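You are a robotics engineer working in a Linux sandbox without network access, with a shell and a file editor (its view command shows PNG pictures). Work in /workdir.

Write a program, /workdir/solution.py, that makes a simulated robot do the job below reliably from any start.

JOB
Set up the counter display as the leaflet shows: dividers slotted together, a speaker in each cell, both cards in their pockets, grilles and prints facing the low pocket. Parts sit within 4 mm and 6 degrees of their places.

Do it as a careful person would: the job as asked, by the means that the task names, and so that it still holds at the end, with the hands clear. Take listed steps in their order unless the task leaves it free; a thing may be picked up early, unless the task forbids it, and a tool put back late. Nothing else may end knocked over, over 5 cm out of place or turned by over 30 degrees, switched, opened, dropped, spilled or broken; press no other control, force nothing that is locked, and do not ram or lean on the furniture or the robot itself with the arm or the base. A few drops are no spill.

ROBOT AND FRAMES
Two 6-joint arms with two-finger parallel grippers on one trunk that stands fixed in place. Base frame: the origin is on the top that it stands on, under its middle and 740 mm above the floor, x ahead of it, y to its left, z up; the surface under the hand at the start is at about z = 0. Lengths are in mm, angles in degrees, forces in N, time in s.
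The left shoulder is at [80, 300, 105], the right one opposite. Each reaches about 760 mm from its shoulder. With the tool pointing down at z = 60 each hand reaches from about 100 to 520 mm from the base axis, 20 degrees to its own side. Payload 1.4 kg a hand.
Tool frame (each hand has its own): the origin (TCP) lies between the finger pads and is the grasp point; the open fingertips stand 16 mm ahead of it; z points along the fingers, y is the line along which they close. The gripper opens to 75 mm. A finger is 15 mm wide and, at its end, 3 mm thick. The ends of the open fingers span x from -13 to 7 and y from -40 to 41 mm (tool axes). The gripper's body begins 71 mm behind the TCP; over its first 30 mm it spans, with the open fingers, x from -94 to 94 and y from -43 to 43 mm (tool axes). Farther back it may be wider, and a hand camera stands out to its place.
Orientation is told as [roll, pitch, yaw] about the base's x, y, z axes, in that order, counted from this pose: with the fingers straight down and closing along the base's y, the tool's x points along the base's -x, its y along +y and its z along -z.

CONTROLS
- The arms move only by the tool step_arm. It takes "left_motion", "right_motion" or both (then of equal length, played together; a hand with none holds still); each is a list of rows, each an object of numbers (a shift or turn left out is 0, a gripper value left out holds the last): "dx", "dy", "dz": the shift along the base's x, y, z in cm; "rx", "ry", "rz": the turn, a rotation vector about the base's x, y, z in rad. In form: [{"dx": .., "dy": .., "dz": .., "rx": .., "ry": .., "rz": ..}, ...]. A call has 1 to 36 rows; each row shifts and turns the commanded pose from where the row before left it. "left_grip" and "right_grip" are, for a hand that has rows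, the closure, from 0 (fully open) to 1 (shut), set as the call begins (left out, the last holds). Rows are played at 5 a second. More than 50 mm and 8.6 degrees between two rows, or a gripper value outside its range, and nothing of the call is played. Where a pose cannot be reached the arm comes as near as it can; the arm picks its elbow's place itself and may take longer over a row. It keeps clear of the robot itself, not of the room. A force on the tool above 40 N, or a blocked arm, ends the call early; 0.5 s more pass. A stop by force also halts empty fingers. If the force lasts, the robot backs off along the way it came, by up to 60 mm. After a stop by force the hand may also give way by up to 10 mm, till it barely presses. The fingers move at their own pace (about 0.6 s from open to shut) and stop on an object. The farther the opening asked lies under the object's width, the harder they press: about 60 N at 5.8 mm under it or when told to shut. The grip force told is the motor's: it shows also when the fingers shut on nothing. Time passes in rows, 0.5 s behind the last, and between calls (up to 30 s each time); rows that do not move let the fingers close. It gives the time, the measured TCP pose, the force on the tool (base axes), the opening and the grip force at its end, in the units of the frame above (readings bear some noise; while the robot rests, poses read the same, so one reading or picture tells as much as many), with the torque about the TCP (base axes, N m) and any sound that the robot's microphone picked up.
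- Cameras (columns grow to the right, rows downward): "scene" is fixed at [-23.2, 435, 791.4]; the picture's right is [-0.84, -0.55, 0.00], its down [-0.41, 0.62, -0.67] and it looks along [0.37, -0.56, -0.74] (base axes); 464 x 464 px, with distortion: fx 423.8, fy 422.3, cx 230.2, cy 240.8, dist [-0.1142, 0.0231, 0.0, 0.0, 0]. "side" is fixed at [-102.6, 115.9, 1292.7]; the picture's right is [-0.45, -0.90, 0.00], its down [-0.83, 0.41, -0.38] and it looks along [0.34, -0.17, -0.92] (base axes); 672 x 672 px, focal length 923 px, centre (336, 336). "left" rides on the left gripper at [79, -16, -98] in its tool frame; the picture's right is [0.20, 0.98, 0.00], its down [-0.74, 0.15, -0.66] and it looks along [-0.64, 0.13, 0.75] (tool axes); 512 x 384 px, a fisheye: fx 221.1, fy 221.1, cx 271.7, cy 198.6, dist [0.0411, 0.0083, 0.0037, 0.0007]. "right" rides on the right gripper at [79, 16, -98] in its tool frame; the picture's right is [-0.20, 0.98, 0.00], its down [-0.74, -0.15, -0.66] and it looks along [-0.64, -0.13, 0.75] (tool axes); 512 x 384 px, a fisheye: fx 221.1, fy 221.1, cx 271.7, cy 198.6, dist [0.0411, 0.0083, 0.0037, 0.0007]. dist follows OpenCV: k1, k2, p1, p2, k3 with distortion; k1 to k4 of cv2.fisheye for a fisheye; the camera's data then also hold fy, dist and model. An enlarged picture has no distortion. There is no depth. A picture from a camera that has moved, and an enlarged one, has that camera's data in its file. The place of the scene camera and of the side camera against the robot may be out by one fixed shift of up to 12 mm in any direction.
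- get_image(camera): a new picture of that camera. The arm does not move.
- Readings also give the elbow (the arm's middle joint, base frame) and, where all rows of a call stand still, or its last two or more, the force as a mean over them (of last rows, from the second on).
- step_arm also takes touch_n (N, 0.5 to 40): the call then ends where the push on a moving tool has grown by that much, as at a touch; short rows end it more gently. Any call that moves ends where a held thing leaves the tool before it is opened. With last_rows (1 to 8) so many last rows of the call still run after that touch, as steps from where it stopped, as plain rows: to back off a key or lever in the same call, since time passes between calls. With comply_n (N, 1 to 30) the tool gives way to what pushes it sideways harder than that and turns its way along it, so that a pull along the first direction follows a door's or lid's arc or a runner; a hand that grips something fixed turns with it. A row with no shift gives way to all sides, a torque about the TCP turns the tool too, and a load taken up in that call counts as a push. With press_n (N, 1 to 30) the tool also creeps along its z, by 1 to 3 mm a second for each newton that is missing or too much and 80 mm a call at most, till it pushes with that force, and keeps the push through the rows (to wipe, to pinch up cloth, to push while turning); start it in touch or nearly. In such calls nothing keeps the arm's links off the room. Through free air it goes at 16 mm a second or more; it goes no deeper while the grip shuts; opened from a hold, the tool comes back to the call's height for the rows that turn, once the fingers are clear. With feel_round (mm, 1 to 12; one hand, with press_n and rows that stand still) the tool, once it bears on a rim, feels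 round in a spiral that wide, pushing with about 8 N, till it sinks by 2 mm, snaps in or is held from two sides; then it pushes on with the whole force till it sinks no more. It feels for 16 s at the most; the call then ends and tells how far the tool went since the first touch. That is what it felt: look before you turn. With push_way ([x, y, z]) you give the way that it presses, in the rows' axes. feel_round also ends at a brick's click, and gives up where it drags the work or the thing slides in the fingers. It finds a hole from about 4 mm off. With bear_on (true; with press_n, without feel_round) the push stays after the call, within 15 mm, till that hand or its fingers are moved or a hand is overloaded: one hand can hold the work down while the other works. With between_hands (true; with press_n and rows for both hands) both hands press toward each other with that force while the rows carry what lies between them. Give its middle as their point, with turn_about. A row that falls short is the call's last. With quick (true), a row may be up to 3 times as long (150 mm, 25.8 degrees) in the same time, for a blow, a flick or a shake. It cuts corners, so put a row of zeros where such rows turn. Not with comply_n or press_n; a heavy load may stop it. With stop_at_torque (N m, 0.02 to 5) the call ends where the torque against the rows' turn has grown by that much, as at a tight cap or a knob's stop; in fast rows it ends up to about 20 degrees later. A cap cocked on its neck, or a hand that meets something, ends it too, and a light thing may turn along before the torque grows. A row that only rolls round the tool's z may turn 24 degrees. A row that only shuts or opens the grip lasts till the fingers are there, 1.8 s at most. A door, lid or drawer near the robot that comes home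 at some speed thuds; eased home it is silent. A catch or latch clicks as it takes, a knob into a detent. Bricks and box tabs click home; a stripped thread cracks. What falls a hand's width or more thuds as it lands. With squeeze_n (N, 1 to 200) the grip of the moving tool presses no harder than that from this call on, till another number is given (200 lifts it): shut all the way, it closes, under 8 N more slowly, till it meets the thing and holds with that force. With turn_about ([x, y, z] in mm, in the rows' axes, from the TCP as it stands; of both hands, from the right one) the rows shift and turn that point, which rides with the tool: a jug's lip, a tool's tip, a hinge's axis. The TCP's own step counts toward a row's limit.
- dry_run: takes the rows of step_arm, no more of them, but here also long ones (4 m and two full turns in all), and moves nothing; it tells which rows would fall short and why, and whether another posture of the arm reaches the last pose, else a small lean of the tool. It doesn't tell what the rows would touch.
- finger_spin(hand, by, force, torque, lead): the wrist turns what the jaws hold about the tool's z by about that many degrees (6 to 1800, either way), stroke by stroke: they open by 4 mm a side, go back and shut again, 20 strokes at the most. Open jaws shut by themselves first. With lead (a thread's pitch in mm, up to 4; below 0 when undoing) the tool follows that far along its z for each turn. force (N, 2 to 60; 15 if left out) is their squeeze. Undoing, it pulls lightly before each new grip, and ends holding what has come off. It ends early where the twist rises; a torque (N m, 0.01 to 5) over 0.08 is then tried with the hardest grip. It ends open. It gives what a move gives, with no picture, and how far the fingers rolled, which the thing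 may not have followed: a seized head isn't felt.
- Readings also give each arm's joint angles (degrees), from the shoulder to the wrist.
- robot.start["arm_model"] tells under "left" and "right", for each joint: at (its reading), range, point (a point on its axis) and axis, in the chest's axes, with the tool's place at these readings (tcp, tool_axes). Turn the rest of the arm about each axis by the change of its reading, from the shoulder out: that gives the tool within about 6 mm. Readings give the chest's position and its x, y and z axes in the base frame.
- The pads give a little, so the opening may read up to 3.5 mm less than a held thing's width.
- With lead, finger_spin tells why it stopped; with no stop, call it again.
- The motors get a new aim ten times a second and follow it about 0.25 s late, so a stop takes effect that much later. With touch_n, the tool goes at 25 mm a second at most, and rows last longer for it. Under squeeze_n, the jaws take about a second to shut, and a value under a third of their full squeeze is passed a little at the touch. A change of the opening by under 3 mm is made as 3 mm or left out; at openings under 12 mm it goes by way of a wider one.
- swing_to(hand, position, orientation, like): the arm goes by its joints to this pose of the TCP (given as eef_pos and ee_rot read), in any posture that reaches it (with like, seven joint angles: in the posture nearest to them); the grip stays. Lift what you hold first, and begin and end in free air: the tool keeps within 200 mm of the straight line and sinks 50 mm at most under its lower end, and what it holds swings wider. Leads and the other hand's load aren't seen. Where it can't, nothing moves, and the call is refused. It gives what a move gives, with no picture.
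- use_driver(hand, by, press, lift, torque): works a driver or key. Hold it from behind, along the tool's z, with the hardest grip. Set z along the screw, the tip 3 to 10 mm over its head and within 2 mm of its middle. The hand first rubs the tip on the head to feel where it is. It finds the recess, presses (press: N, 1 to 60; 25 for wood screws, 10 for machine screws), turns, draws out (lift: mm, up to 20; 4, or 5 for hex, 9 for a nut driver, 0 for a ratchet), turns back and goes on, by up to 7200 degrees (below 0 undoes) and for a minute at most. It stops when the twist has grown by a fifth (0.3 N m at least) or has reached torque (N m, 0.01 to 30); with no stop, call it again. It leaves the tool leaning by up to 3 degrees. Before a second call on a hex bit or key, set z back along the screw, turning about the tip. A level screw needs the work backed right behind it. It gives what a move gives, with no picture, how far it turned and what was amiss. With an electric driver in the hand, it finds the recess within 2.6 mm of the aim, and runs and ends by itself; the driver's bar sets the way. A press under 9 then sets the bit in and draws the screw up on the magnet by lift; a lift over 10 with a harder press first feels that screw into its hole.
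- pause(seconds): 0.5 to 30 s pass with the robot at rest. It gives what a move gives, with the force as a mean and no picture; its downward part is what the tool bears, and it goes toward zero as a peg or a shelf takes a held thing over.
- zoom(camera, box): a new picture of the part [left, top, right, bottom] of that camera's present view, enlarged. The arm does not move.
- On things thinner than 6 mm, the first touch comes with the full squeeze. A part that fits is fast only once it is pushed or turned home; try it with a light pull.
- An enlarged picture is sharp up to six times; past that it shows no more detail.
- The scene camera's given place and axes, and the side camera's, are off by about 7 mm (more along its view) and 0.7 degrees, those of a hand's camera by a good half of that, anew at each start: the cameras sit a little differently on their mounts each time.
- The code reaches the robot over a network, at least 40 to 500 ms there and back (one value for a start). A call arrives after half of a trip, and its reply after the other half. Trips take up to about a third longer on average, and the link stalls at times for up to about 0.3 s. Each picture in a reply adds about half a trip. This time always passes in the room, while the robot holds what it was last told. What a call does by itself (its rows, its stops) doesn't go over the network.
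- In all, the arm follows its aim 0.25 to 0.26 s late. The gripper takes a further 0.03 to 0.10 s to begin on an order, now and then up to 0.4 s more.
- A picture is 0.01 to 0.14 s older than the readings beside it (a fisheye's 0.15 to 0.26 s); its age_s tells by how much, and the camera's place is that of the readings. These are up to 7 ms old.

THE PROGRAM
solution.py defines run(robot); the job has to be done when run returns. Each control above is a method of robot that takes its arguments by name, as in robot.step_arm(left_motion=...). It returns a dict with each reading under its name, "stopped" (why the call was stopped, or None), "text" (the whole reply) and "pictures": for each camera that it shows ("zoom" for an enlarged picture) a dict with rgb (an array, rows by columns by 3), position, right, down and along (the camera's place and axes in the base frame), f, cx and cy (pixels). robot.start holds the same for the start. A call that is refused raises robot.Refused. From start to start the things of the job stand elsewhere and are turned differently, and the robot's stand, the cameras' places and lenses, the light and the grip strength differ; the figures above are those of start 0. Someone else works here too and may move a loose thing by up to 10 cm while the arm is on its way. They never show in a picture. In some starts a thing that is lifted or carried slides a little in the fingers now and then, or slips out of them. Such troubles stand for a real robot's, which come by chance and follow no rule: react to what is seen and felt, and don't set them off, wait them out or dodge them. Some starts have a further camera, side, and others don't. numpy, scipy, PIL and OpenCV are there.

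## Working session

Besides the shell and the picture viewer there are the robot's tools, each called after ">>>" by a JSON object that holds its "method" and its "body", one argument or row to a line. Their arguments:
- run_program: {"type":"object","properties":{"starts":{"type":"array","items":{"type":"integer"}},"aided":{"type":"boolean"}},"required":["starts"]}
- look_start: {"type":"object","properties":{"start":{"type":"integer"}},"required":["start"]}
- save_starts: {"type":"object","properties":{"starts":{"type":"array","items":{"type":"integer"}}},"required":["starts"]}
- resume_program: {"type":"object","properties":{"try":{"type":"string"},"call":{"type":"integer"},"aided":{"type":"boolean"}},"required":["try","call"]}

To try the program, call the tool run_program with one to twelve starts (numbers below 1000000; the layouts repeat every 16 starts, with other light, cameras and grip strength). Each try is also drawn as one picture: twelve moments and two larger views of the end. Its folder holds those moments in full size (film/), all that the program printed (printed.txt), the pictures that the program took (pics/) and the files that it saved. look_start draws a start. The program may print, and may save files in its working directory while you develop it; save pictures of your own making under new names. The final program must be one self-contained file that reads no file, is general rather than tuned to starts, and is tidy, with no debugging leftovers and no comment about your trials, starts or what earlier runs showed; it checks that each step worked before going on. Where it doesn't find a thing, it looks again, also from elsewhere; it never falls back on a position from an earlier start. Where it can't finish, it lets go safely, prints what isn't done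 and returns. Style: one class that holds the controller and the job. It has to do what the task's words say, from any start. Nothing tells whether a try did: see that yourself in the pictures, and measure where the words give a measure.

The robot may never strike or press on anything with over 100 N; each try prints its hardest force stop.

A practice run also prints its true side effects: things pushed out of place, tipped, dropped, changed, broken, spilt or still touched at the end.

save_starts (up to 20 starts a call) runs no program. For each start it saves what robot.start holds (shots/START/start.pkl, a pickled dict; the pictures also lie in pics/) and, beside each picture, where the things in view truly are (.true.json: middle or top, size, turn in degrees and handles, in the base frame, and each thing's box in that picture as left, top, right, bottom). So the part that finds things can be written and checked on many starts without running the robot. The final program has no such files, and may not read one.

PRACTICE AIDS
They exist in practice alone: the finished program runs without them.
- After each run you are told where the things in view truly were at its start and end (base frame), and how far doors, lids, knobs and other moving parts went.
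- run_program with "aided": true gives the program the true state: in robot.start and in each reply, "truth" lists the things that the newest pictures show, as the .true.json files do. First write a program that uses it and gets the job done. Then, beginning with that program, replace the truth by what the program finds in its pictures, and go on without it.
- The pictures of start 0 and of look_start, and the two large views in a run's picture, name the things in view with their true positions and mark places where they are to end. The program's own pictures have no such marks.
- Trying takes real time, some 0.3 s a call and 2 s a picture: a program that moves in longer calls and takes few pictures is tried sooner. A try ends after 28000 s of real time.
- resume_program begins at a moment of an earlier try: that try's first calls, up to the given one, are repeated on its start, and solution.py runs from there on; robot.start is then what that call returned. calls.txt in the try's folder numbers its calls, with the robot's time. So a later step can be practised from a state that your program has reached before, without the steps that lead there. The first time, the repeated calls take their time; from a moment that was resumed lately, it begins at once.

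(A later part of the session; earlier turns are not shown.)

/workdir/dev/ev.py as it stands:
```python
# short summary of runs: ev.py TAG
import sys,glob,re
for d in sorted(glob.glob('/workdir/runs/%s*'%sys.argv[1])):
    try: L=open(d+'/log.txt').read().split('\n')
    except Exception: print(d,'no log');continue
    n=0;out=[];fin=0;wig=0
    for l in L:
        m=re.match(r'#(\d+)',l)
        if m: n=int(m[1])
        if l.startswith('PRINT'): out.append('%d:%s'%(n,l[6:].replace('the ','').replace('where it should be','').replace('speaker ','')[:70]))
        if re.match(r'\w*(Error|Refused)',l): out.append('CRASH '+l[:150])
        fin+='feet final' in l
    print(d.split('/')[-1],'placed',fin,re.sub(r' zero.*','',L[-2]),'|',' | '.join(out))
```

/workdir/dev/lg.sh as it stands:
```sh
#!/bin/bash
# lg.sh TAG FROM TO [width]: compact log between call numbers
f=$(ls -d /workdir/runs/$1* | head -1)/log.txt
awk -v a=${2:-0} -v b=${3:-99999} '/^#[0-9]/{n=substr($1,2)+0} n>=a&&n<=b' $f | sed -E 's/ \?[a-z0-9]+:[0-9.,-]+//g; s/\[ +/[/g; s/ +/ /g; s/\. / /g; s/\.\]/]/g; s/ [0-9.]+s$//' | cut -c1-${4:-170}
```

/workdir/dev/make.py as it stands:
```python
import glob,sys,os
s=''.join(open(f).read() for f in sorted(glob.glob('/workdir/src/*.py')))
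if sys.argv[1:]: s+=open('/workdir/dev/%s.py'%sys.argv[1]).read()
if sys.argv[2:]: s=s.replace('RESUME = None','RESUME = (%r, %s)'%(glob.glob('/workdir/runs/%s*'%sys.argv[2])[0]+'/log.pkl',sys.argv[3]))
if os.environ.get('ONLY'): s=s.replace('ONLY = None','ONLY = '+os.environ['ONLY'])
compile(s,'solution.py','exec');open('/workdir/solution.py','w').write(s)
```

>>> {"method": "run_program", "body": {
  "starts": [0]
}}

```text
start 0: the program ran to its end; ended at 186 s after 97 calls; force stops 0; side effects: none; picture: runs/017_start0/film.png
truly, at the start (base frame, mm): blue display tray middle [246.0, -109.0, 21.0], turned 6.0 degrees; long divider middle [365.0, -356.0, 21.0], turned -180.0 degrees; short divider middle [436.0, -292.0, 21.0], turned -180.0 degrees; short divider middle [294.0, -292.0, 21.0], turned -180.0 degrees; small red speaker middle [441.0, -190.0, 34.0], turned -144.0 degrees; small red speaker middle [449.0, -83.0, 34.0], turned -91.0 degrees; small yellow speaker middle [530.0, 142.0, 34.0], turned 10.0 degrees; small yellow speaker middle [451.0, 17.0, 34.0], turned -70.0 degrees; small blue speaker middle [192.0, 78.0, 34.0], turned -34.0 degrees; small blue speaker middle [342.0, 51.0, 34.0], turned -119.0 degrees; header card middle [365.0, -388.0, 74.0], turned -180.0 degrees; price card middle [300.0, -324.0, 24.0], turned -180.0 degrees; circuit board middle [375.0, -495.0, 22.0], turned -93.0 degrees; leaflet middle [629.0, -142.0, 133.0], turned -91.0 degrees; battery pack middle [245.0, -500.0, 8.0], turned -86.0 degrees; white battery clip middle [305.0, -535.0, 7.0], turned -90.0 degrees
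truly, at the end (base frame, mm): blue display tray middle [247.0, -109.0, 21.0], turned 6.0 degrees; long divider middle [365.0, -356.0, 21.0], turned -180.0 degrees; short divider middle [436.0, -292.0, 21.0], turned -180.0 degrees; short divider middle [294.0, -292.0, 21.0], turned -180.0 degrees; small red speaker middle [441.0, -190.0, 34.0], turned -144.0 degrees; small red speaker middle [449.0, -83.0, 34.0], turned -91.0 degrees; small yellow speaker middle [530.0, 142.0, 34.0], turned 10.0 degrees; small yellow speaker middle [451.0, 17.0, 34.0], turned -70.0 degrees; small blue speaker middle [192.0, 78.0, 34.0], turned -34.0 degrees; small blue speaker middle [342.0, 51.0, 34.0], turned -119.0 degrees; header card middle [241.0, -47.0, 72.0], turned 6.0 degrees; price card middle [253.0, -172.0, 22.0], turned 6.0 degrees; red wireless module middle [305.0, -468.0, 5.0], turned -90.0 degrees; battery pack middle [245.0, -500.0, 8.0], turned -86.0 degrees; white battery clip middle [305.0, -535.0, 7.0], turned -90.0 degrees; circuit board middle [375.0, -495.0, 22.0], turned -93.0 degrees
```

```bash
cd /workdir; dev/lg.sh 017 14 200 150
```

```text
#14 l to [267 375 240] miss [0.4 0.1 0.2] 0.6 F [2 -0 3] 
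#15 r to [247 -383 163] miss [-1.4 2.1 1.5] 0.6 F [2 0 2] 
#16 look right rac:92.9,92.9/281 hea:94.6,97.7/511 pri:97.9/244 lon:99.7/213
#17 r to [266 -384 139] miss [-0.6 1 -2 ] 0.6 F [-1 -1 2] 
#18 look right hea:94.7,93.7/367
#19 r to [279 -385 127] miss [0.4 0.5 -0.4] 0.7 F [-1 -1 1] 
#20 r grip 0 -> 2.1 59.9
#21 r to [279 -385 180] miss [0.1 -0.3 -1.3] 0.2 F [-1 0 -2] 
#22 look right hea:95.8,95.8/313
#22 STAGE
plan header card None
plan header card ('6.0', 'right', 186, 'stop')
#23 r to [263 -13 271] miss [-0.3 -1.7 -0.6] 0.3 F [-3 -5 -7] 
#24 look right hea:98.8/334
#25 l to [263 115 298] miss [1.7 -0.9 -2.1] 0.5 F [-2 0 -3] 
#26 look left hea:98.8/477
#27 l to [262 99 280] miss [-1 1.3 1.5] 0.2 F [2 -0 3] 
#28 look left hea:96.8,96.8/560
#29 l to [265 85 267] miss [-0.7 0.6 0.7] 0.2 F [-0 0 1] 
#30 l grip 0 -> 1.9 60.2
#31 r grip 20.0 -> 19.9 0.1
#32 r to [253 -40 308] miss [0.6 0.4 2.7] 0.6 F [-0 1 -0] 
#33 r to [265 -376 242] miss [-1.4 -0.6 1.9] 0.4 F [2 -0 3] 
#34 look left hea:98.8/407
#34 STAGE
plan header card ('0.8', 'left', 186, 'direct')
#35 l to [229 -31 183] miss [-0.6 -0.4 0.3] 0.4 F [0 2 -1] 
#36 look left tra:91.9,91.9/384(13) hea:95.7,95.7/430
#37 l to [231 -41 173] miss [-1.1 0.2 -1.4] 0.3 F [1 5 -1] 
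#38 l to [232 -44 167] miss [0.5 -0.2 -1 ] 0.2 F [0 0 1] 
#39 look left tra:94.9,94.9/299 hea:94.8,94.8/342
 feet x 0.6 y 0.0 -0.4 z 40.8..41.0
#40 l to [232 -44 165] miss [0.9 -0.1 6.5] 0.9 F [1 -3 4] contact
 feet x 0.9 y -1.9 -1.9 z 38.2..39.2
#41 l to [233 -45 157] miss [1.3 -1.3 -2.2] 0.2 F [1 -3 1] contact
 feet x 1.1 y -1.2 -0.8 z 31.0..31.0
#42 look left tra:94.9,88.9/287 hea:90.7,90.7/340(27)
 feet x -1.3 y -0.3 -0.3 z 29.2..32.5
#43 l to [232 -44 127] miss [-0 0.2 3.5] 0.4 F [2 -5 5] contact
#44 look left tra:91.9,91.9/326 hea:95.8,95.8/323
 feet x -0.1 y 0.0 -0.6 z 0.6..1.0
#45 l grip 18.0 -> 18.0 0.1
#46 l to [203 -46 161] miss [0.5 0.9 0.6] 0.2 F [1 4 -2] 
#47 look left tra:78.9,78.9/344 hea:97.8,97.8/502
 feet final [-0.14 -0.3 0.59 0.23 0.11 -0.19]
#47 STAGE
plan price card None
plan price card ('10.6', 'right', 213, 'stop')
#48 l to [266 375 242] miss [-0.1 -0.6 1.5] 0.4 F [2 1 3] 
#49 r to [270 -319 113] miss [-0 2.2 -1.1] 0.4 F [-0 -0 1] 
#50 look right rac:90.9,90.9/347 pri:97.9,97.9/194 lon:100.9/136 sho2:100.9/121
#51 r to [270 -321 74] miss [0.6 1.1 0.1] 0.2 F [0 -1 1] 
#52 look right pri:96.9,97.9/199
#53 r to [270 -321 47] miss [-0.1 0.5 -0.9] 0.1 F [-0 1 1] 
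#54 r grip 0 -> 1.9 59.8
#55 r to [269 -322 102] miss [0.4 -0.5 0.6] 0.1 F [0 -1 -2] 
#56 look right pri:87.9,87.9/78
#56 STAGE
plan price card None
plan price card ('10.7', 'right', 236, 'stop')
#57 r to [302 -78 178] miss [1.3 -1.6 -0.9] 0.2 F [-2 -3 -2] 
#58 look right pri:85.9,87.9/75
#59 l to [288 35 231] miss [1.7 -0.4 -2 ] 0.3 F [1 -0 1] 
#60 look left hea:100.9/71 pri:99.9/163
#61 l to [289 15 216] miss [-0.2 0.5 0.3] 0.2 F [0 2 2] 
#62 look left pri:95.9,95.9/174
#63 l to [291 1 204] miss [0.3 0.3 -0 ] 0.4 F [0 1 1] 
#64 l grip 0 -> 1.9 60.1
#65 r grip 20.0 -> 19.9 0.0
#66 r to [304 -107 212] miss [0.5 -0.7 -0.9] 0.5 F [-2 0 -4] 
#67 r to [266 -375 242] miss [-0.9 0.2 1.8] 0.4 F [2 -1 2] 
#68 look left pri:89.9,87.9/157
#68 STAGE
plan price card None
plan price card ('5.3', 'left', 236, 'stop')
#69 l to [314 12 237] miss [-0.3 -0.9 0.5] 0.2 F [3 -1 1] 
#70 look left pri:87.9,92.9/164
#71 r to [329 -79 266] miss [0 0.1 0.1] 0.2 F [-0 -1 -0] 
#72 look right hea:99.7/441 pri:99.9/208
#73 r to [329 -58 247] miss [0.2 0.2 -0.5] 0.3 F [1 -1 3] 
#74 look right pri:99.9/196
#75 r to [328 -44 237] miss [-0.6 0.1 1.5] 0.3 F [0 -0 1] 
#76 r grip 0 -> 1.9 60.8
#77 l grip 20.0 -> 19.9 0.0
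#78 l to [294 46 261] miss [0.4 1.1 0.9] 0.5 F [-1 -1 -2] 
#79 l to [268 375 239] miss [1 -0.5 -1.4] 0.5 F [-1 -1 -3] 
#80 look right pri:99.9/138
#80 STAGE
plan price card ('0.0', 'right', 236, 'direct')
#81 r to [257 -186 101] miss [-1 0.1 0.1] 0.3 F [0 -0 1] 
#82 look right tra:92.9,92.9/522 hea:99.9/106 pri:100.9/156
#83 r to [256 -178 69] miss [0.3 0.2 -0.8] 0.2 F [1 -0 1] 
#84 r to [257 -175 62] miss [0.3 -0.6 -0.8] 0.3 F [2 -1 1] 
#85 look right tra:90.9,91.9/213 pri:100.9/153
 feet x 0.7 y -1.3 -0.9 z 10.9..11.0
#86 r to [256 -175 63] miss [-0.1 -0.8 0.4] 0.1 F [1 -1 -0] 
#87 look right tra:92.9,92.9/220 pri:99.9/159
 feet x -0.5 y -0.9 -1.0 z 12.9..13.0
#88 r to [257 -174 61] miss [1.2 0.1 -0.8] 0.3 F [-2 -0 1] 
#89 look right tra:95.9,95.9/225 pri:99.9/163
 feet x 1.5 y 0.3 0.5 z 11.2..11.9
#90 r to [256 -172 53] miss [-0.5 -1.7 0.5] 0.2 F [0 -2 1] contact
 feet x -0.9 y 1.0 0.8 z 2.4..2.5
#91 look right tra:97.9/194 pri:99.9/139
 feet x -0.4 y 0.4 0.2 z 2.1..2.3
#92 r to [255 -173 47] miss [-0.7 -0.7 0.1] 0.3 F [-2 1 1] contact
#93 look right tra:95.9,95.9/181 pri:99.9/128
 feet x -0.7 y -0.2 0.1 z -2.6..-2.5
#94 r grip 7.5 -> 7.9 0.5
#95 r to [263 -176 116] miss [-0.3 0.3 1.5] 0.3 F [1 2 -2] 
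#96 look right tra:96.9,96.9/402 hea:99.7/168 pri:100.9/110
 feet final [0.8 0.15 0.72 -0.08 0.24 -0.05]
#97 r to [266 -375 242] miss [-0 0.2 2 ] 0.5 F [2 1 -1] 
end: calls 97 clock 185.6 real 188 zero [0.03 -0.24 0.14 -0.22 -1.57 -0.37] [0.23 0.06 -0.12 1.64 2.87 2.54]
```

View /workdir/runs/017_start0/film.png

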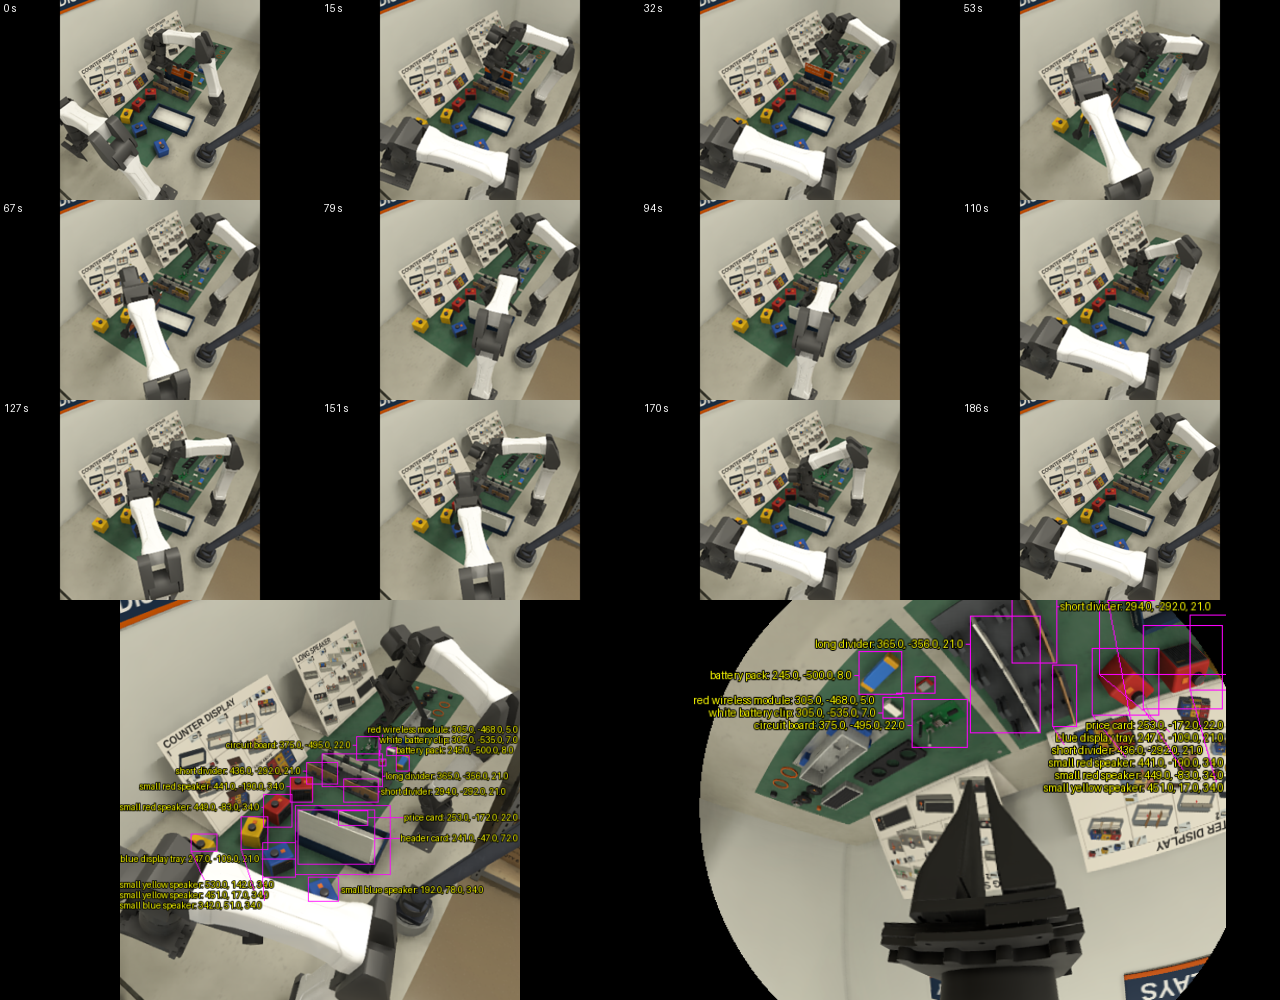

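```bash
cd /workdir; python3 dev/make.py wrap
```

```text
(no output)
```

>>> {"method": "run_program", "body": {
  "starts": [2,3,4,12]
}}

```text
start 2: the program ran to its end; ended at 628 s after 342 calls; force stops 0; side effects: none; picture: runs/018_start2/film.png
truly, at the start (base frame, mm): blue display tray middle [188.0, -54.0, 21.0], turned 1.0 degrees; long divider middle [365.0, -356.0, 21.0], turned -180.0 degrees; short divider middle [436.0, -292.0, 21.0], turned -180.0 degrees; short divider middle [294.0, -292.0, 21.0], turned -180.0 degrees; small red speaker middle [404.0, -211.0, 34.0], turned 146.0 degrees; small red speaker middle [227.0, 105.0, 34.0], turned -59.0 degrees; small yellow speaker middle [406.0, 10.0, 34.0], turned -133.0 degrees; small yellow speaker middle [353.0, 121.0, 34.0], turned -176.0 degrees; small blue speaker middle [420.0, -90.0, 34.0], turned 156.0 degrees; small blue speaker middle [363.0, 256.0, 34.0], turned -123.0 degrees; header card middle [365.0, -388.0, 74.0], turned -180.0 degrees; price card middle [300.0, -324.0, 24.0], turned -180.0 degrees; red wireless module middle [305.0, -468.0, 5.0], turned -90.0 degrees; circuit board middle [375.0, -495.0, 22.0], turned -93.0 degrees; leaflet middle [616.0, -148.0, 133.0], turned -90.0 degrees; battery pack middle [245.0, -500.0, 8.0], turned -86.0 degrees
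truly, at the end (base frame, mm): blue display tray middle [189.0, -50.0, 21.0], turned 1.0 degrees; long divider middle [189.0, -50.0, 19.0], turned -179.0 degrees; short divider middle [225.0, -49.0, 19.0], turned -88.0 degrees; short divider middle [153.0, -51.0, 19.0], turned -88.0 degrees; small red speaker middle [118.0, -80.0, 38.0], turned 2.0 degrees; small red speaker middle [116.0, -23.0, 38.0], turned 2.0 degrees; small yellow speaker middle [190.0, -79.0, 38.0], turned 0.0 degrees; small yellow speaker middle [189.0, -19.0, 38.0], turned 1.0 degrees; small blue speaker middle [260.0, -79.0, 38.0], turned 1.0 degrees; small blue speaker middle [258.0, -17.0, 38.0], turned 1.0 degrees; header card middle [187.0, 13.0, 72.0], turned 1.0 degrees; price card middle [190.0, -113.0, 22.0], turned 1.0 degrees; red wireless module middle [305.0, -468.0, 5.0], turned -90.0 degrees; battery pack middle [245.0, -500.0, 8.0], turned -86.0 degrees; circuit board middle [375.0, -495.0, 22.0], turned -93.0 degrees; white battery clip middle [305.0, -535.0, 7.0], turned -90.0 degrees

start 3: the program ran to its end; ended at 201 s after 143 calls; force stops 0; side effects: show cross1 is still touched; picture: runs/018_start3/film.png
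truly, at the start (base frame, mm): blue display tray middle [228.0, 28.0, 21.0], turned 173.0 degrees; long divider middle [365.0, -156.0, 21.0], turned -180.0 degrees; short divider middle [436.0, -92.0, 21.0], turned -180.0 degrees; short divider middle [294.0, -92.0, 21.0], turned -180.0 degrees; small red speaker middle [433.0, 109.0, 34.0], turned -165.0 degrees; small red speaker middle [264.0, 205.0, 34.0], turned -105.0 degrees; small yellow speaker middle [300.0, 303.0, 34.0], turned 4.0 degrees; small yellow speaker middle [408.0, 280.0, 34.0], turned 5.0 degrees; small blue speaker middle [162.0, 220.0, 34.0], turned -126.0 degrees; small blue speaker middle [443.0, 427.0, 34.0], turned 82.0 degrees; header card middle [365.0, -188.0, 74.0], turned -180.0 degrees; price card middle [300.0, -124.0, 24.0], turned -180.0 degrees; circuit board middle [375.0, -295.0, 22.0], turned -93.0 degrees; white battery clip middle [305.0, -335.0, 7.0], turned -90.0 degrees; red wireless module middle [305.0, -268.0, 5.0], turned -90.0 degrees; battery pack middle [245.0, -300.0, 8.0], turned -86.0 degrees
truly, at the end (base frame, mm): blue display tray middle [225.0, 28.0, 21.0], turned 173.0 degrees; long divider middle [233.0, 40.0, 19.0], turned 174.0 degrees; short divider middle [171.0, 35.0, 14.0], turned -98.0 degrees; short divider middle [245.0, 26.0, 29.0], turned -93.0 degrees; small red speaker middle [293.0, -10.0, 37.0], turned 174.0 degrees; small red speaker middle [264.0, 205.0, 34.0], turned -105.0 degrees; small yellow speaker middle [300.0, 303.0, 34.0], turned 4.0 degrees; small yellow speaker middle [408.0, 280.0, 34.0], turned 5.0 degrees; small blue speaker middle [162.0, 220.0, 34.0], turned -126.0 degrees; small blue speaker middle [443.0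, 427.0, 34.0], turned 82.0 degrees; header card middle [251.0, -188.0, 74.0], turned -180.0 degrees; price card middle [300.0, -124.0, 24.0], turned -180.0 degrees; red wireless module middle [305.0, -268.0, 5.0], turned -90.0 degrees; battery pack middle [245.0, -300.0, 8.0], turned -86.0 degrees; leaflet middle [629.0, 70.0, 133.0], turned -90.0 degrees; circuit board middle [375.0, -295.0, 22.0], turned -93.0 degrees
the short divider 2 is not seen where it should be
the short divider 2 is not seen where it should be
the short divider 2 is not seen where it should be
the short divider 2 is not seen where it should be
the right hand met something on its way to the short divider 2
the right hand met something on its way to the short divider 2

start 4: the program ran to its end; ended at 591 s after 351 calls; force stops 0; side effects: none; picture: runs/018_start4/film.png
truly, at the start (base frame, mm): blue display tray middle [255.0, -149.0, 21.0], turned -155.0 degrees; long divider middle [365.0, -356.0, 21.0], turned -180.0 degrees; short divider middle [436.0, -292.0, 21.0], turned -180.0 degrees; short divider middle [294.0, -292.0, 21.0], turned -180.0 degrees; small red speaker middle [465.0, -217.0, 34.0], turned -99.0 degrees; small red speaker middle [191.0, 90.0, 34.0], turned -76.0 degrees; small yellow speaker middle [456.0, 11.0, 34.0], turned 112.0 degrees; small yellow speaker middle [440.0, 117.0, 34.0], turned -5.0 degrees; small blue speaker middle [431.0, -91.0, 34.0], turned -92.0 degrees; small blue speaker middle [472.0, 211.0, 34.0], turned -145.0 degrees; header card middle [365.0, -388.0, 74.0], turned -180.0 degrees; price card middle [300.0, -324.0, 24.0], turned -180.0 degrees; red wireless module middle [305.0, -468.0, 5.0],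 turned -90.0 degrees; circuit board middle [375.0, -495.0, 22.0], turned -93.0 degrees; battery pack middle [245.0, -500.0, 8.0], turned -86.0 degrees; white battery clip middle [305.0, -535.0, 7.0], turned -90.0 degrees
truly, at the end (base frame, mm): blue display tray middle [261.0, -156.0, 21.0], turned -154.0 degrees; long divider middle [262.0, -157.0, 19.0], turned -154.0 degrees; short divider middle [230.0, -172.0, 19.0], turned 115.0 degrees; short divider middle [294.0, -141.0, 19.0], turned -64.0 degrees; small red speaker middle [313.0, -98.0, 38.0], turned -154.0 degrees; small red speaker middle [340.0, -152.0, 38.0], turned -154.0 degrees; small yellow speaker middle [274.0, -185.0, 38.0], turned -154.0 degrees; small yellow speaker middle [249.0, -131.0, 38.0], turned -154.0 degrees; small blue speaker middle [183.0, -160.0, 38.0], turned -154.0 degrees; small blue speaker middle [209.0, -215.0, 38.0], turned -154.0 degrees; header card middle [289.0, -213.0, 72.0], turned -154.0 degrees; price card middle [235.0, -99.0, 22.0], turned -154.0 degrees; red wireless module middle [305.0, -468.0, 5.0], turned -90.0 degrees; battery pack middle [245.0, -500.0, 8.0], turned -86.0 degrees; white battery clip middle [305.0, -535.0, 7.0], turned -90.0 degrees; circuit board middle [375.0, -495.0, 22.0], turned -93.0 degrees
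the price card does not go in

start 12: the program ran to its end; ended at 476 s after 282 calls; force stops 0; side effects: none; picture: runs/018_start12/film.png
truly, at the start (base frame, mm): blue display tray middle [208.0, -197.0, 21.0], turned -91.0 degrees; long divider middle [265.0, -406.0, 21.0], turned -180.0 degrees; short divider middle [336.0, -342.0, 21.0], turned -180.0 degrees; short divider middle [194.0, -342.0, 21.0], turned -180.0 degrees; small red speaker middle [337.0, -246.0, 34.0], turned -112.0 degrees; small red speaker middle [68.0, -110.0, 34.0], turned -32.0 degrees; small yellow speaker middle [339.0, -38.0, 34.0], turned -80.0 degrees; small yellow speaker middle [172.0, 124.0, 34.0], turned -82.0 degrees; small blue speaker middle [245.0, 23.0, 34.0], turned 156.0 degrees; small blue speaker middle [117.0, -10.0, 34.0], turned -122.0 degrees; header card middle [265.0, -438.0, 74.0], turned -180.0 degrees; price card middle [200.0, -374.0, 24.0], turned -180.0 degrees; leaflet middle [501.0, -100.0, 133.0], turned -93.0 degrees; circuit board middle [275.0, -545.0, 22.0], turned -93.0 degrees; red wireless module middle [205.0, -518.0, 5.0], turned -90.0 degrees; white battery clip middle [205.0, -585.0, 7.0], turned -90.0 degrees
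truly, at the end (base frame, mm): blue display tray middle [222.0, -197.0, 21.0], turned -93.0 degrees; long divider middle [223.0, -198.0, 19.0], turned -93.0 degrees; short divider middle [224.0, -162.0, 19.0], turned 178.0 degrees; short divider middle [221.0, -234.0, 19.0], turned 178.0 degrees; small red speaker middle [256.0, -126.0, 38.0], turned -93.0 degrees; small red speaker middle [198.0, -124.0, 38.0], turned -93.0 degrees; small yellow speaker middle [252.0, -198.0, 38.0], turned -93.0 degrees; small yellow speaker middle [192.0, -197.0, 38.0], turned -94.0 degrees; small blue speaker middle [188.0, -267.0, 38.0], turned -93.0 degrees; small blue speaker middle [250.0, -270.0, 38.0], turned -93.0 degrees; header card middle [285.0, -201.0, 72.0], turned -93.0 degrees; price card middle [158.0, -195.0, 22.0], turned -93.0 degrees; red wireless module middle [205.0, -518.0, 5.0], turned -90.0 degrees; circuit board middle [275.0, -545.0, 22.0], turned -93.0 degrees; battery pack middle [145.0, -550.0, 8.0], turned -86.0 degrees; white battery clip middle [205.0, -585.0, 7.0], turned -90.0 degrees
the blue speaker 2 is not seen where it should be
the blue speaker 2 is not seen where it should be
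```

```bash
cd /workdir; python3 dev/ev.py 018; dev/lg.sh 018_start3 14 143 150
```

```text
018_start12 placed 11 end: calls 282 clock 476.3 real 497 | 216:blue 2 is not seen  | 225:blue 2 is not seen 
018_start2 placed 11 end: calls 342 clock 627.5 real 603 | 
018_start3 placed 3 end: calls 143 clock 200.6 real 239 | 72:short divider 2 is not seen  | 122:short divider 2 is not seen  | 126:short divider 2 is not seen  | 131:short divider 2 is not seen  | 137:right hand met something on its way to short divider 2 | 143:right hand met something on its way to short divider 2
018_start4 placed 11 end: calls 351 clock 590.8 real 660 | 312:price card does not go in
#14 look left leffin:97.9/140 tra:95.9,95.9/549(23) rac:91.9,92.9/256(13) hea:98.8/253 pri:100.9/129 lon:99.9/140 sho1:88.9,88.9/24 red1:97.6/227 red2
#15 l to [307 343 231] miss [0.9 -1 -3.7] 1.1 F [-2 0 -2] 
#16 look left leffin:99.9/140 red1:99.8/179(62) red2:88.7,86.7/92(26) yel1:100.7/90 yel2:98.7/130 +blu2:98.8
#16 STAGE
plan long divider None
#17 l to [265 378 241] miss [-1.2 2.4 2 ] 0.7 F [2 -1 1] 
#18 r to [374 -165 174] miss [-0.1 1.9 2 ] 0.6 F [-3 -2 -3] 
#19 look right !rac:51.9,52.9/234 hea:67.7,76.7,77.8/576(69) pri:90.9,98.9/185(44) lon:99.9/220(20) sho1:97.9,99.9/132 sho2:100.9/82
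#20 r to [391 -171 149] miss [0.2 -1.3 -0 ] 0.1 F [1 2 2] 
#21 look right hea:76.7,74.7,76.7/586(16)
#22 r to [396 -169 131] miss [-1.2 0.2 0.5] 0.3 F [-1 0 1] 
#23 r grip 0 -> 2.1 53.8
#24 r to [274 -178 131] miss [2.4 -1.1 0.2] 0.4 F [3 -0 1] contact
#25 r grip 20.0 -> 19.9 0.1
#26 r to [259 -179 176] miss [1.6 0.4 1.4] 0.6 F [1 -0 -2] 
#27 look right rac:80.9,93.9/205(67) hea:99.7/648
#27 STAGE
plan long divider ('4.4', 'right', 78, 'direct')
#28 r to [381 -142 114] miss [-2.3 -1.2 -0.6] 0.6 F [-2 -1 -2] 
#29 look right rac:71.9,71.9/323 hea:99.9/253 pri:100.9/174 lon:97.9/245(15) sho1:98.9/132 sho2:99.9/82
#30 r to [390 -140 68] miss [0.5 0.7 0.3] 0.2 F [0 0 2] 
#31 look right lon:97.9/223
#32 r to [392 -139 37] miss [0.7 0.4 0.1] 0.2 F [0 1 2] 
#33 r grip 0 -> 2.1 54.0
#34 r to [393 -137 90] miss [0.3 0.3 -0.7] 0.2 F [1 1 -1] 
#35 look right lon:99.9/163
#35 STAGE
plan long divider ('0.6', 'right', 212, 'direct')
#36 r to [250 38 94] miss [0.1 -0.1 -0.7] 0.2 F [-3 -4 -2] 
#37 look right tra:100.9/554(25) lon:98.9/121
#38 r to [248 36 71] miss [0.4 -1.2 -0.1] 0.5 F [1 2 1] 
#39 r to [248 37 66] miss [-0.2 -0.5 0.9] 0.2 F [2 4 0] 
#40 look right tra:99.9/489 lon:98.9/121
 feet x -0.5 y 0.5 0.2 z 30.1..31.2
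#41 r to [248 37 58] miss [0.4 -0.2 2.5] 0.7 F [-0 -1 3] contact
 feet x -0.5 y 0.2 0.3 z 21.3..23.7
#42 r to [248 39 57] miss [0.4 1.2 0.7] 0.5 F [-4 -4 -1] contact
 feet x -0.2 y -2.0 -1.0 z 21.5..22.2
#43 look right tra:99.9/460(13) lon:98.9/121
 feet x -2.7 y -0.5 -0.7 z 20.5..23.4
#44 r to [249 38 49] miss [1.9 1.1 16.1] 1.7 F [-1 -2 10] contact
#45 look right tra:100.9/435 lon:76.9,91.9/121(53)
 feet x -4.7 y -1.0 -2.0 z 3.7..23.4
#46 r grip 18.0 -> 18.2 1.6
#47 r to [241 44 112] miss [0.4 0.8 -2 ] 0.3 F [1 -0 -2] 
#48 look right tra:91.9,97.9/616(13) lon:43.9,64.9,69.9/77
 feet final [0.27 2.32 0.03 -1.38 -0.02 0.06]
#48 STAGE
plan short divider 1 ('0.6', 'right', 101, 'direct')
plan short divider 2 ('0.4', 'right', 99, 'direct')
#49 r to [304 -82 115] miss [-0.1 -0.4 0.1] 0.4 F [4 6 2] 
#50 look right tra:94.9,94.9/384(12) rac:95.9,94.9/376 pri:95.9,100.9/198(26) sho2:97.9,100.9/123(51)
#51 r to [314 -81 69] miss [0.4 -0 0 ] 0.5 F [-0 0 2] 
#52 look right sho2:98.9/121
#53 r to [317 -80 40] miss [-0.1 -0.4 1.5] 0.3 F [-0 0 2] 
#54 r grip 0 -> 2.1 54.2
#55 r to [318 -79 93] miss [0.2 1.3 -1 ] 0.3 F [1 -0 -2] 
#56 look right sho2:100.9/76
#56 STAGE
plan short divider 2 ('0.3', 'right', 232, 'direct')
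#57 r to [267 48 96] miss [-1 -0.8 0.2] 0.2 F [-3 -4 -2] 
#58 look right tra:95.9,95.9/655 !lon:21.9,34.9,55.9/145 sho2:99.9/124
#59 r to [267 47 68] miss [0.1 -2.3 -3.2] 0.4 F [0 1 1] 
#60 r to [266 46 68] miss [-0.5 0.3 -0.3] 0.3 F [3 5 1] 
#61 look right tra:92.9,92.9/593 sho2:98.9/117
 feet x 0.0 y -0.8 -0.5 z 32.1..32.4
#62 r to [267 46 68] miss [-0 0.6 -0.3] 0.2 F [1 3 -0] 
#63 look right tra:92.9,92.9/591 sho2:98.9/121
 feet x -1.2 y -0.3 -0.4 z 32.5..32.9
#64 r to [266 44 69] miss [-1 -1.5 0.3] 0.4 F [-0 1 -2] 
#65 look right tra:92.9,92.9/597 sho2:98.9/113
 feet x 1.0 y -1.0 -0.8 z 32.8..33.5
#66 r to [266 44 57] miss [-0 1.5 1.7] 0.2 F [1 2 2] contact
 feet x 0.9 y -0.4 -0.3 z 21.6..21.8
#67 look right tra:90.9,89.9/560 sho2:97.9/107
 feet x 1.0 y 0.0 0.2 z 21.9..22.1
#68 r to [267 44 56] miss [-0.3 -1.4 23.4] 0.5 F [3 4 14] contact
#69 look right tra:87.9,87.9/558 sho2:99.9/107
 feet x 0.8 y 0.2 0.4 z 21.3..22.3
#70 r grip 18.0 -> 17.8 0.1
#71 r to [267 40 115] miss [1.6 2 1.3] 0.1 F [-1 -1 -2] 
#72 look right tra:91.8,91.8/714 !lon:23.9,41.9,33.9/147 !sho2:29.8,37.8,55.9/102
PRINT the short divider 2 is not seen where it should be
#72 RECOVER
#72 STAGE
plan short divider 1 ('0.6', 'right', 101, 'direct')
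#73 r to [445 -72 115] miss [3.2 2.6 1.3] 0.8 F [-0 0 -0] 
#74 look right rac:97.9/347 sho1:98.9/126
#75 r to [450 -77 68] miss [-0.6 -2 0.7] 0.1 F [-2 0 2] 
#76 look right sho1:92.9,93.9/129
#77 r to [456 -74 37] miss [-1.1 0.3 1.5] 0.3 F [0 1 1] 
#78 r grip 0 -> 2.1 54.2
#79 r to [456 -74 85] miss [0.1 0.3 -5.3] 0.4 F [-1 -0 -2] 
#80 look right sho1:97.9/78
#80 STAGE
plan short divider 1 ('0.4', 'right', 232, 'direct')
#81 r to [194 50 94] miss [-0.4 0.2 0.4] 0.3 F [2 3 1] 
#82 look right tra:86.8,86.8/716 !lon:21.8,24.8,58.8/150 sho1:98.9/120 !sho2:21.8,20.8,38.9/155
#83 r to [194 49 72] miss [-0.3 -1.2 1.7] 0.1 F [1 -0 2] 
#84 r to [194 46 66] miss [0.1 -0.8 -0.2] 0.3 F [0 5 -0] 
#85 look right tra:92.6,92.6/607 sho1:99.9/113
 feet x 1.1 y -0.6 -0.3 z 32.2..32.8
#86 r to [194 46 67] miss [-0.7 -1.1 0 ] 0.3 F [1 1 -1] 
#87 look right tra:91.8,91.8/614 sho1:99.9/114
 feet x 0.6 y 0.2 -0.5 z 32.8..33.1
#88 r to [194 46 56] miss [-0.3 1.5 1.6] 0.2 F [0 -0 2] contact
 feet x 1.0 y -0.1 0.1 z 21.5..21.9
#89 look right tra:95.6,95.6/553 sho1:99.9/98
 feet x 0.4 y -0.2 -0.2 z 21.7..21.9
#90 r to [195 47 45] miss [0.4 0.4 13.7] 0.3 F [2 2 12] contact
#91 look right tra:95.6,95.6/515 sho1:99.9/82
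 feet x 0.1 y -0.1 0.1 z 11.1..11.7
#92 r grip 18.0 -> 18.2 0.0
#93 r to [193 32 114] miss [0.2 2.4 -0.2] 0.3 F [-0 1 -2] 
#94 look right tra:89.8,89.8/770 !lon:23.8,24.8,54.8/143 sho1:34.9,23.9,62.9/77(20) !sho2:14.8,18.8,20.9/112
 feet final [0.04 -3.8 -0.84 1.99 -0.04 0.84]
#94 STAGE
plan red speaker 1 ('0.5', 'left', 67, 'direct')
plan red speaker 2 ('0.6', 'left', 67, 'direct')
plan yellow speaker 1 ('0.8', 'left', 146, 'direct')
plan yellow speaker 2 ('0.8', 'left', 190, 'direct')
plan blue speaker 1 None
plan blue speaker 2 ('1.0', 'left', 65, 'direct')
#95 r to [266 -373 244] miss [-0.6 1.5 3.6] 1.0 F [0 1 -2] 
#96 l to [425 125 115] miss [-1.8 -1.7 1.5] 0.7 F [-5 3 -2] 
#97 look left red1:100.8/134
#98 l to [431 128 78] miss [0.7 0.8 0.3] 0.4 F [-0 -1 2] 
#99 look left red1:93.7,95.7/144
#100 l to [434 129 53] miss [0.2 -0.4 -0.3] 0.3 F [-1 0 1] 
#101 l grip 0 -> 53.5 54.1
#102 l to [435 129 126] miss [0.7 1.1 -2 ] 0.3 F [-5 2 -3] 
#103 look left red1:94.7,94.7/127
#103 STAGE
plan red speaker 1 ('0.6', 'left', 256, 'direct')
#104 l to [294 5 137] miss [-1.5 -0.1 -2.7] 0.8 F [4 -5 1] 
#105 look left tra:97.4,97.4/352 !lon:38.9,60.9/77 !sho1:46.9,48.8,57.9/116 !sho2:38.8,37.9,56.9/126 red1:95.7,97.7/127
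#106 l to [297 5 90] miss [-1 -0.8 -5 ] 0.4 F [2 -5 -0] 
#107 l to [297 4 92] miss [-0.2 1.2 0.7] 0.1 F [-2 4 -3] 
#108 look left tra:96.4,96.4/327 red1:95.7,96.7/123
 feet x 0.5 y -3.1 -3.1 z 32.4..33.0
#109 l to [299 2 93] miss [2.4 -1 2.5] 0.3 F [-0 2 -2] 
#110 look left tra:96.5,96.5/299 red1:93.7,93.7/125
 feet x -2.8 y 0.8 0.8 z 34.3..34.9
#111 l to [295 3 90] miss [-1.6 0 -1.4] 0.2 F [3 -3 -1] 
#112 look left tra:93.4,93.4/314 red1:94.7,92.7/126
 feet x 1.8 y -0.5 -0.5 z 30.4..30.9
#113 l to [297 1 81] miss [0 -0.1 2.2] 0.2 F [0 1 1] contact
 feet x -0.5 y 1.6 1.6 z 22.2..22.5
#114 look left tra:89.7,89.7/293 red1:90.7,90.7/118
 feet x -0.9 y 1.4 1.5 z 21.9..22.3
#115 l to [297 1 59] miss [0.3 -0.4 3.8] 0.5 F [1 -3 3] contact
#116 look left tra:91.7,91.7/271 red1:87.7,82.7/92
 feet x -0.5 y 0.7 0.8 z -0.0..0.6
#117 l grip 58.0 -> 57.7 0.1
#118 l to [290 0 116] miss [0.9 -1.5 1.7] 0.5 F [0 -0 -3] 
#119 look left tra:83.6,85.4/359 !lon:52.8,56.8,56.8/79 !sho1:18.9,52.9,31.9/89 sho2:38.9,47.9,66.9/125(37) red1:92.8,92.8/117
 feet final [-0.78 0.17 -1.42 0.29 0.06 0.53]
#119 STAGE
#120 l to [268 374 245] miss [1.4 -1 3.8] 0.7 F [2 -1 2] 
#121 r to [260 52 114] miss [0.3 1.2 -0.4] 0.5 F [-3 -6 -1] 
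#122 look right tra:88.6,88.6/584 !lon:13.9,30.9,57.8/106 !sho1:22.9,50.9,53.8/107 !sho2:56.9,57.9,36.9/64 red1:76.8,77.8,77.8/104
PRINT the short divider 2 is not seen where it should be
#122 RECOVER
#122 STAGE
#123 r to [259 51 112] miss [0.8 1 -2.4] 0.3 F [2 3 0] 
#124 look right tra:92.5,91.6/585 !lon:18.9,34.9,57.9/114 !sho1:21.9,51.9,50.9/106 sho2:72.9,75.9,55.9/67 red1:77.7,79.7,79.7/105
#125 r to [260 52 63] miss [-0.9 -1.7 1 ] 0.1 F [0 -0 2] 
#126 look right !sho2:49.9,51.9,47.9/91
PRINT the short divider 2 is not seen where it should be
#126 RECOVER
#127 r to [259 45 113] miss [-0.1 -0.8 -1.7] 0.3 F [-3 -2 -4] 
#127 STAGE
#128 r to [261 49 118] miss [0.8 -0.7 3.3] 0.7 F [-2 -4 -1] 
#129 look right tra:90.5,90.5/590 !lon:17.9,18.9,31.8/103 !sho1:42.9,48.9,53.9/108 sho2:75.9,78.9,41.9/65 red1:81.8,79.8/105
#130 r to [261 54 63] miss [0.3 0 0.6] 0.2 F [0 -0 2] 
#131 look right !sho2:52.9,54.9,60.9/99
PRINT the short divider 2 is not seen where it should be
#131 RECOVER
#132 r to [258 48 112] miss [-1.2 0.3 -2.4] 0.3 F [-0 1 -1] 
#132 STAGE
#133 r to [260 50 114] miss [-0.6 0.6 -0 ] 0.2 F [-2 -2 -2] 
#134 look right tra:90.6,90.6/589 !lon:18.9,31.9,36.8/106 !sho1:30.9,48.9,51.9/109 sho2:67.9,78.9,41.9/70 red1:77.7,81.8/104
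#135 r to [261 54 64] miss [0.8 -0.6 1.4] 0.2 F [1 1 1] 
#136 look right sho2:62.9,61.9,62.9/89
#137 r to [262 56 44] miss [0.5 -1.2 16.1] 0.5 F [3 4 11] 
PRINT the right hand met something on its way to the short divider 2
#137 RECOVER
#138 r to [259 49 110] miss [-0 0.2 -4.4] 0.3 F [-0 0 -1] 
#138 STAGE
#139 r to [260 51 115] miss [0.5 1.7 0.8] 0.4 F [-3 -5 -1] 
#140 look right tra:92.8,93.8/579 !lon:21.9,30.9/100 !sho1:23.9,47.9,47.9/108 sho2:62.9,67.9,68.9/60(46) red1:79.7,82.7,82.7/82
#141 r to [261 54 61] miss [0.2 -1.5 -1.1] 0.5 F [-1 -0 2] 
#142 look right sho2:54.9,54.9,86.9/82
#143 r to [262 56 43] miss [-0.2 -2 15.9] 0.2 F [2 3 10] 
PRINT the right hand met something on its way to the short divider 2
end: calls 143 clock 200.6 real 239 zero [3.01 0.71 -1.16 -3.95 0.28 -5.45] [-2.72 0.45 0.05 2.56 0.44 0.47]
```

View /workdir/runs/018_start3/film.png

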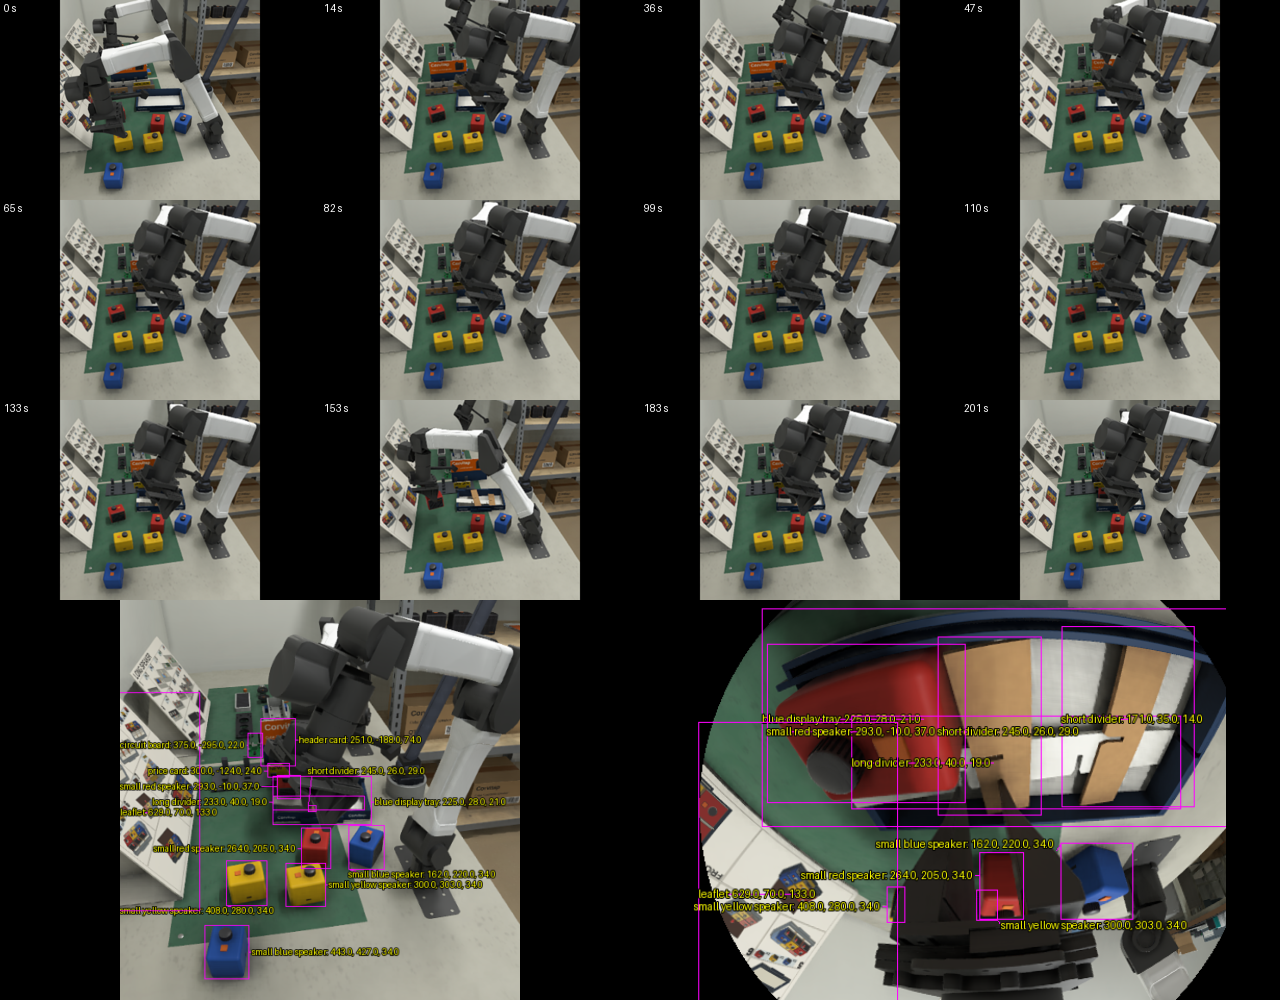

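```bash
cd /workdir; export OMP_NUM_THREADS=1; cat dev/rp.py; rm -f v/a.png; python3 dev/rp.py 018_start3 2 700 40 43 45 19
```

```text
exec(open('/workdir/dev/lib.py').read())
exec(open('/workdir/dev/wrap.py').read().split('_print = print')[0])
class Run:
    def __init__(s,tag):
        s.dir=sorted(glob.glob('/workdir/runs/%s*'%tag))[0];vars(s).update(pickle.load(open(s.dir+'/log.pkl','rb')))
        s.call={c[0]:c for c in s.calls};s.snap={l[0]:l for l in s.looks};s.n=0;s.last=s.start;s.j=Dev(s)
        s.files=dict(zip([c[0] for c in s.calls if c[1]=='zoom'],sorted(glob.glob(s.dir+'/pics/*_zoom.png'),key=lambda f:int(f.split('/')[-1].split('_')[0]))))
    def zoom(s,**k):
        p=dict(s.call[s.n][4]['zoom']);p['rgb']=cv2.imread(s.files[s.n])[:,:,::-1];return {'pictures':{'zoom':p}}
    def at(s,n):
        s.n=n;_,cam,names,snap=s.snap[n];restore(s.j,snap);return cam,names
    def redo(s,n):
        cam,names=s.at(n);LOG.clear();s.j.look(cam,names);return LOG[-1]
    def draw(s,n,names=None,redo=True,k=2,crop=None):
        cam,nm=s.at(n)
        if redo: print(s.redo(n)[:300])
        j=s.j;v=j.picture(cam);im=None
        for name in names or nm:
            if j.known(name): im=overlay(v,j.model(name),j.pose(name,v.camera),j.others(v,[name]),k,im,rad=14+k*2)
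        if im is None: im=cv2.resize(bright(v.image[:,:,::-1],.6),None,fx=k,fy=k)
        if crop:
            p=project(v,apply(j.pose(crop,v.camera),j.model(crop).points))*k;c=(p.min(0)+p.max(0))/2;r=max(np.ptp(p,axis=0).max()*.6,30)
            im=cv2.getRectSubPix(im,(int(2*min(r,256*k)),)*2,tuple(np.clip(c,min(r,256*k),512*k-min(r,256*k)).astype(float)))
        im=np.ascontiguousarray(im);cv2.putText(im,str(n),(3,int(im.shape[0]/18)+3),0,im.shape[0]/600,(0,0,255),1+im.shape[0]//500);return im
if __name__=='__main__' and len(sys.argv)>3:
    R=Run(sys.argv[1]);ims=[]
    for a in sys.argv[4:]:
        n,*crop=a.split(':');nm={short(t):t for t in R.j.nodes}
        ims.append(R.draw(int(n.rstrip('p')),None,not n.endswith('p'),4 if crop else 2,nm[crop[0]] if crop else None))
    montage(ims,int(sys.argv[2]),int(sys.argv[3]))
#40 look right tra:99.9/489 lon:98.9/121 0.1s
#43 look right tra:99.9/460(13) lon:98.9/121 0.1s
#45 look right tra:100.9/435 lon:76.9,91.9/121(53) 0.1s
#19 look right !rac:51.9,52.9/234 hea:67.7,76.7,77.8/576(69) pri:90.9,98.9/185(44) lon:99.9/220(20) sho1:97.9,99.9/132 sho2:100.9/82 0.5s
```

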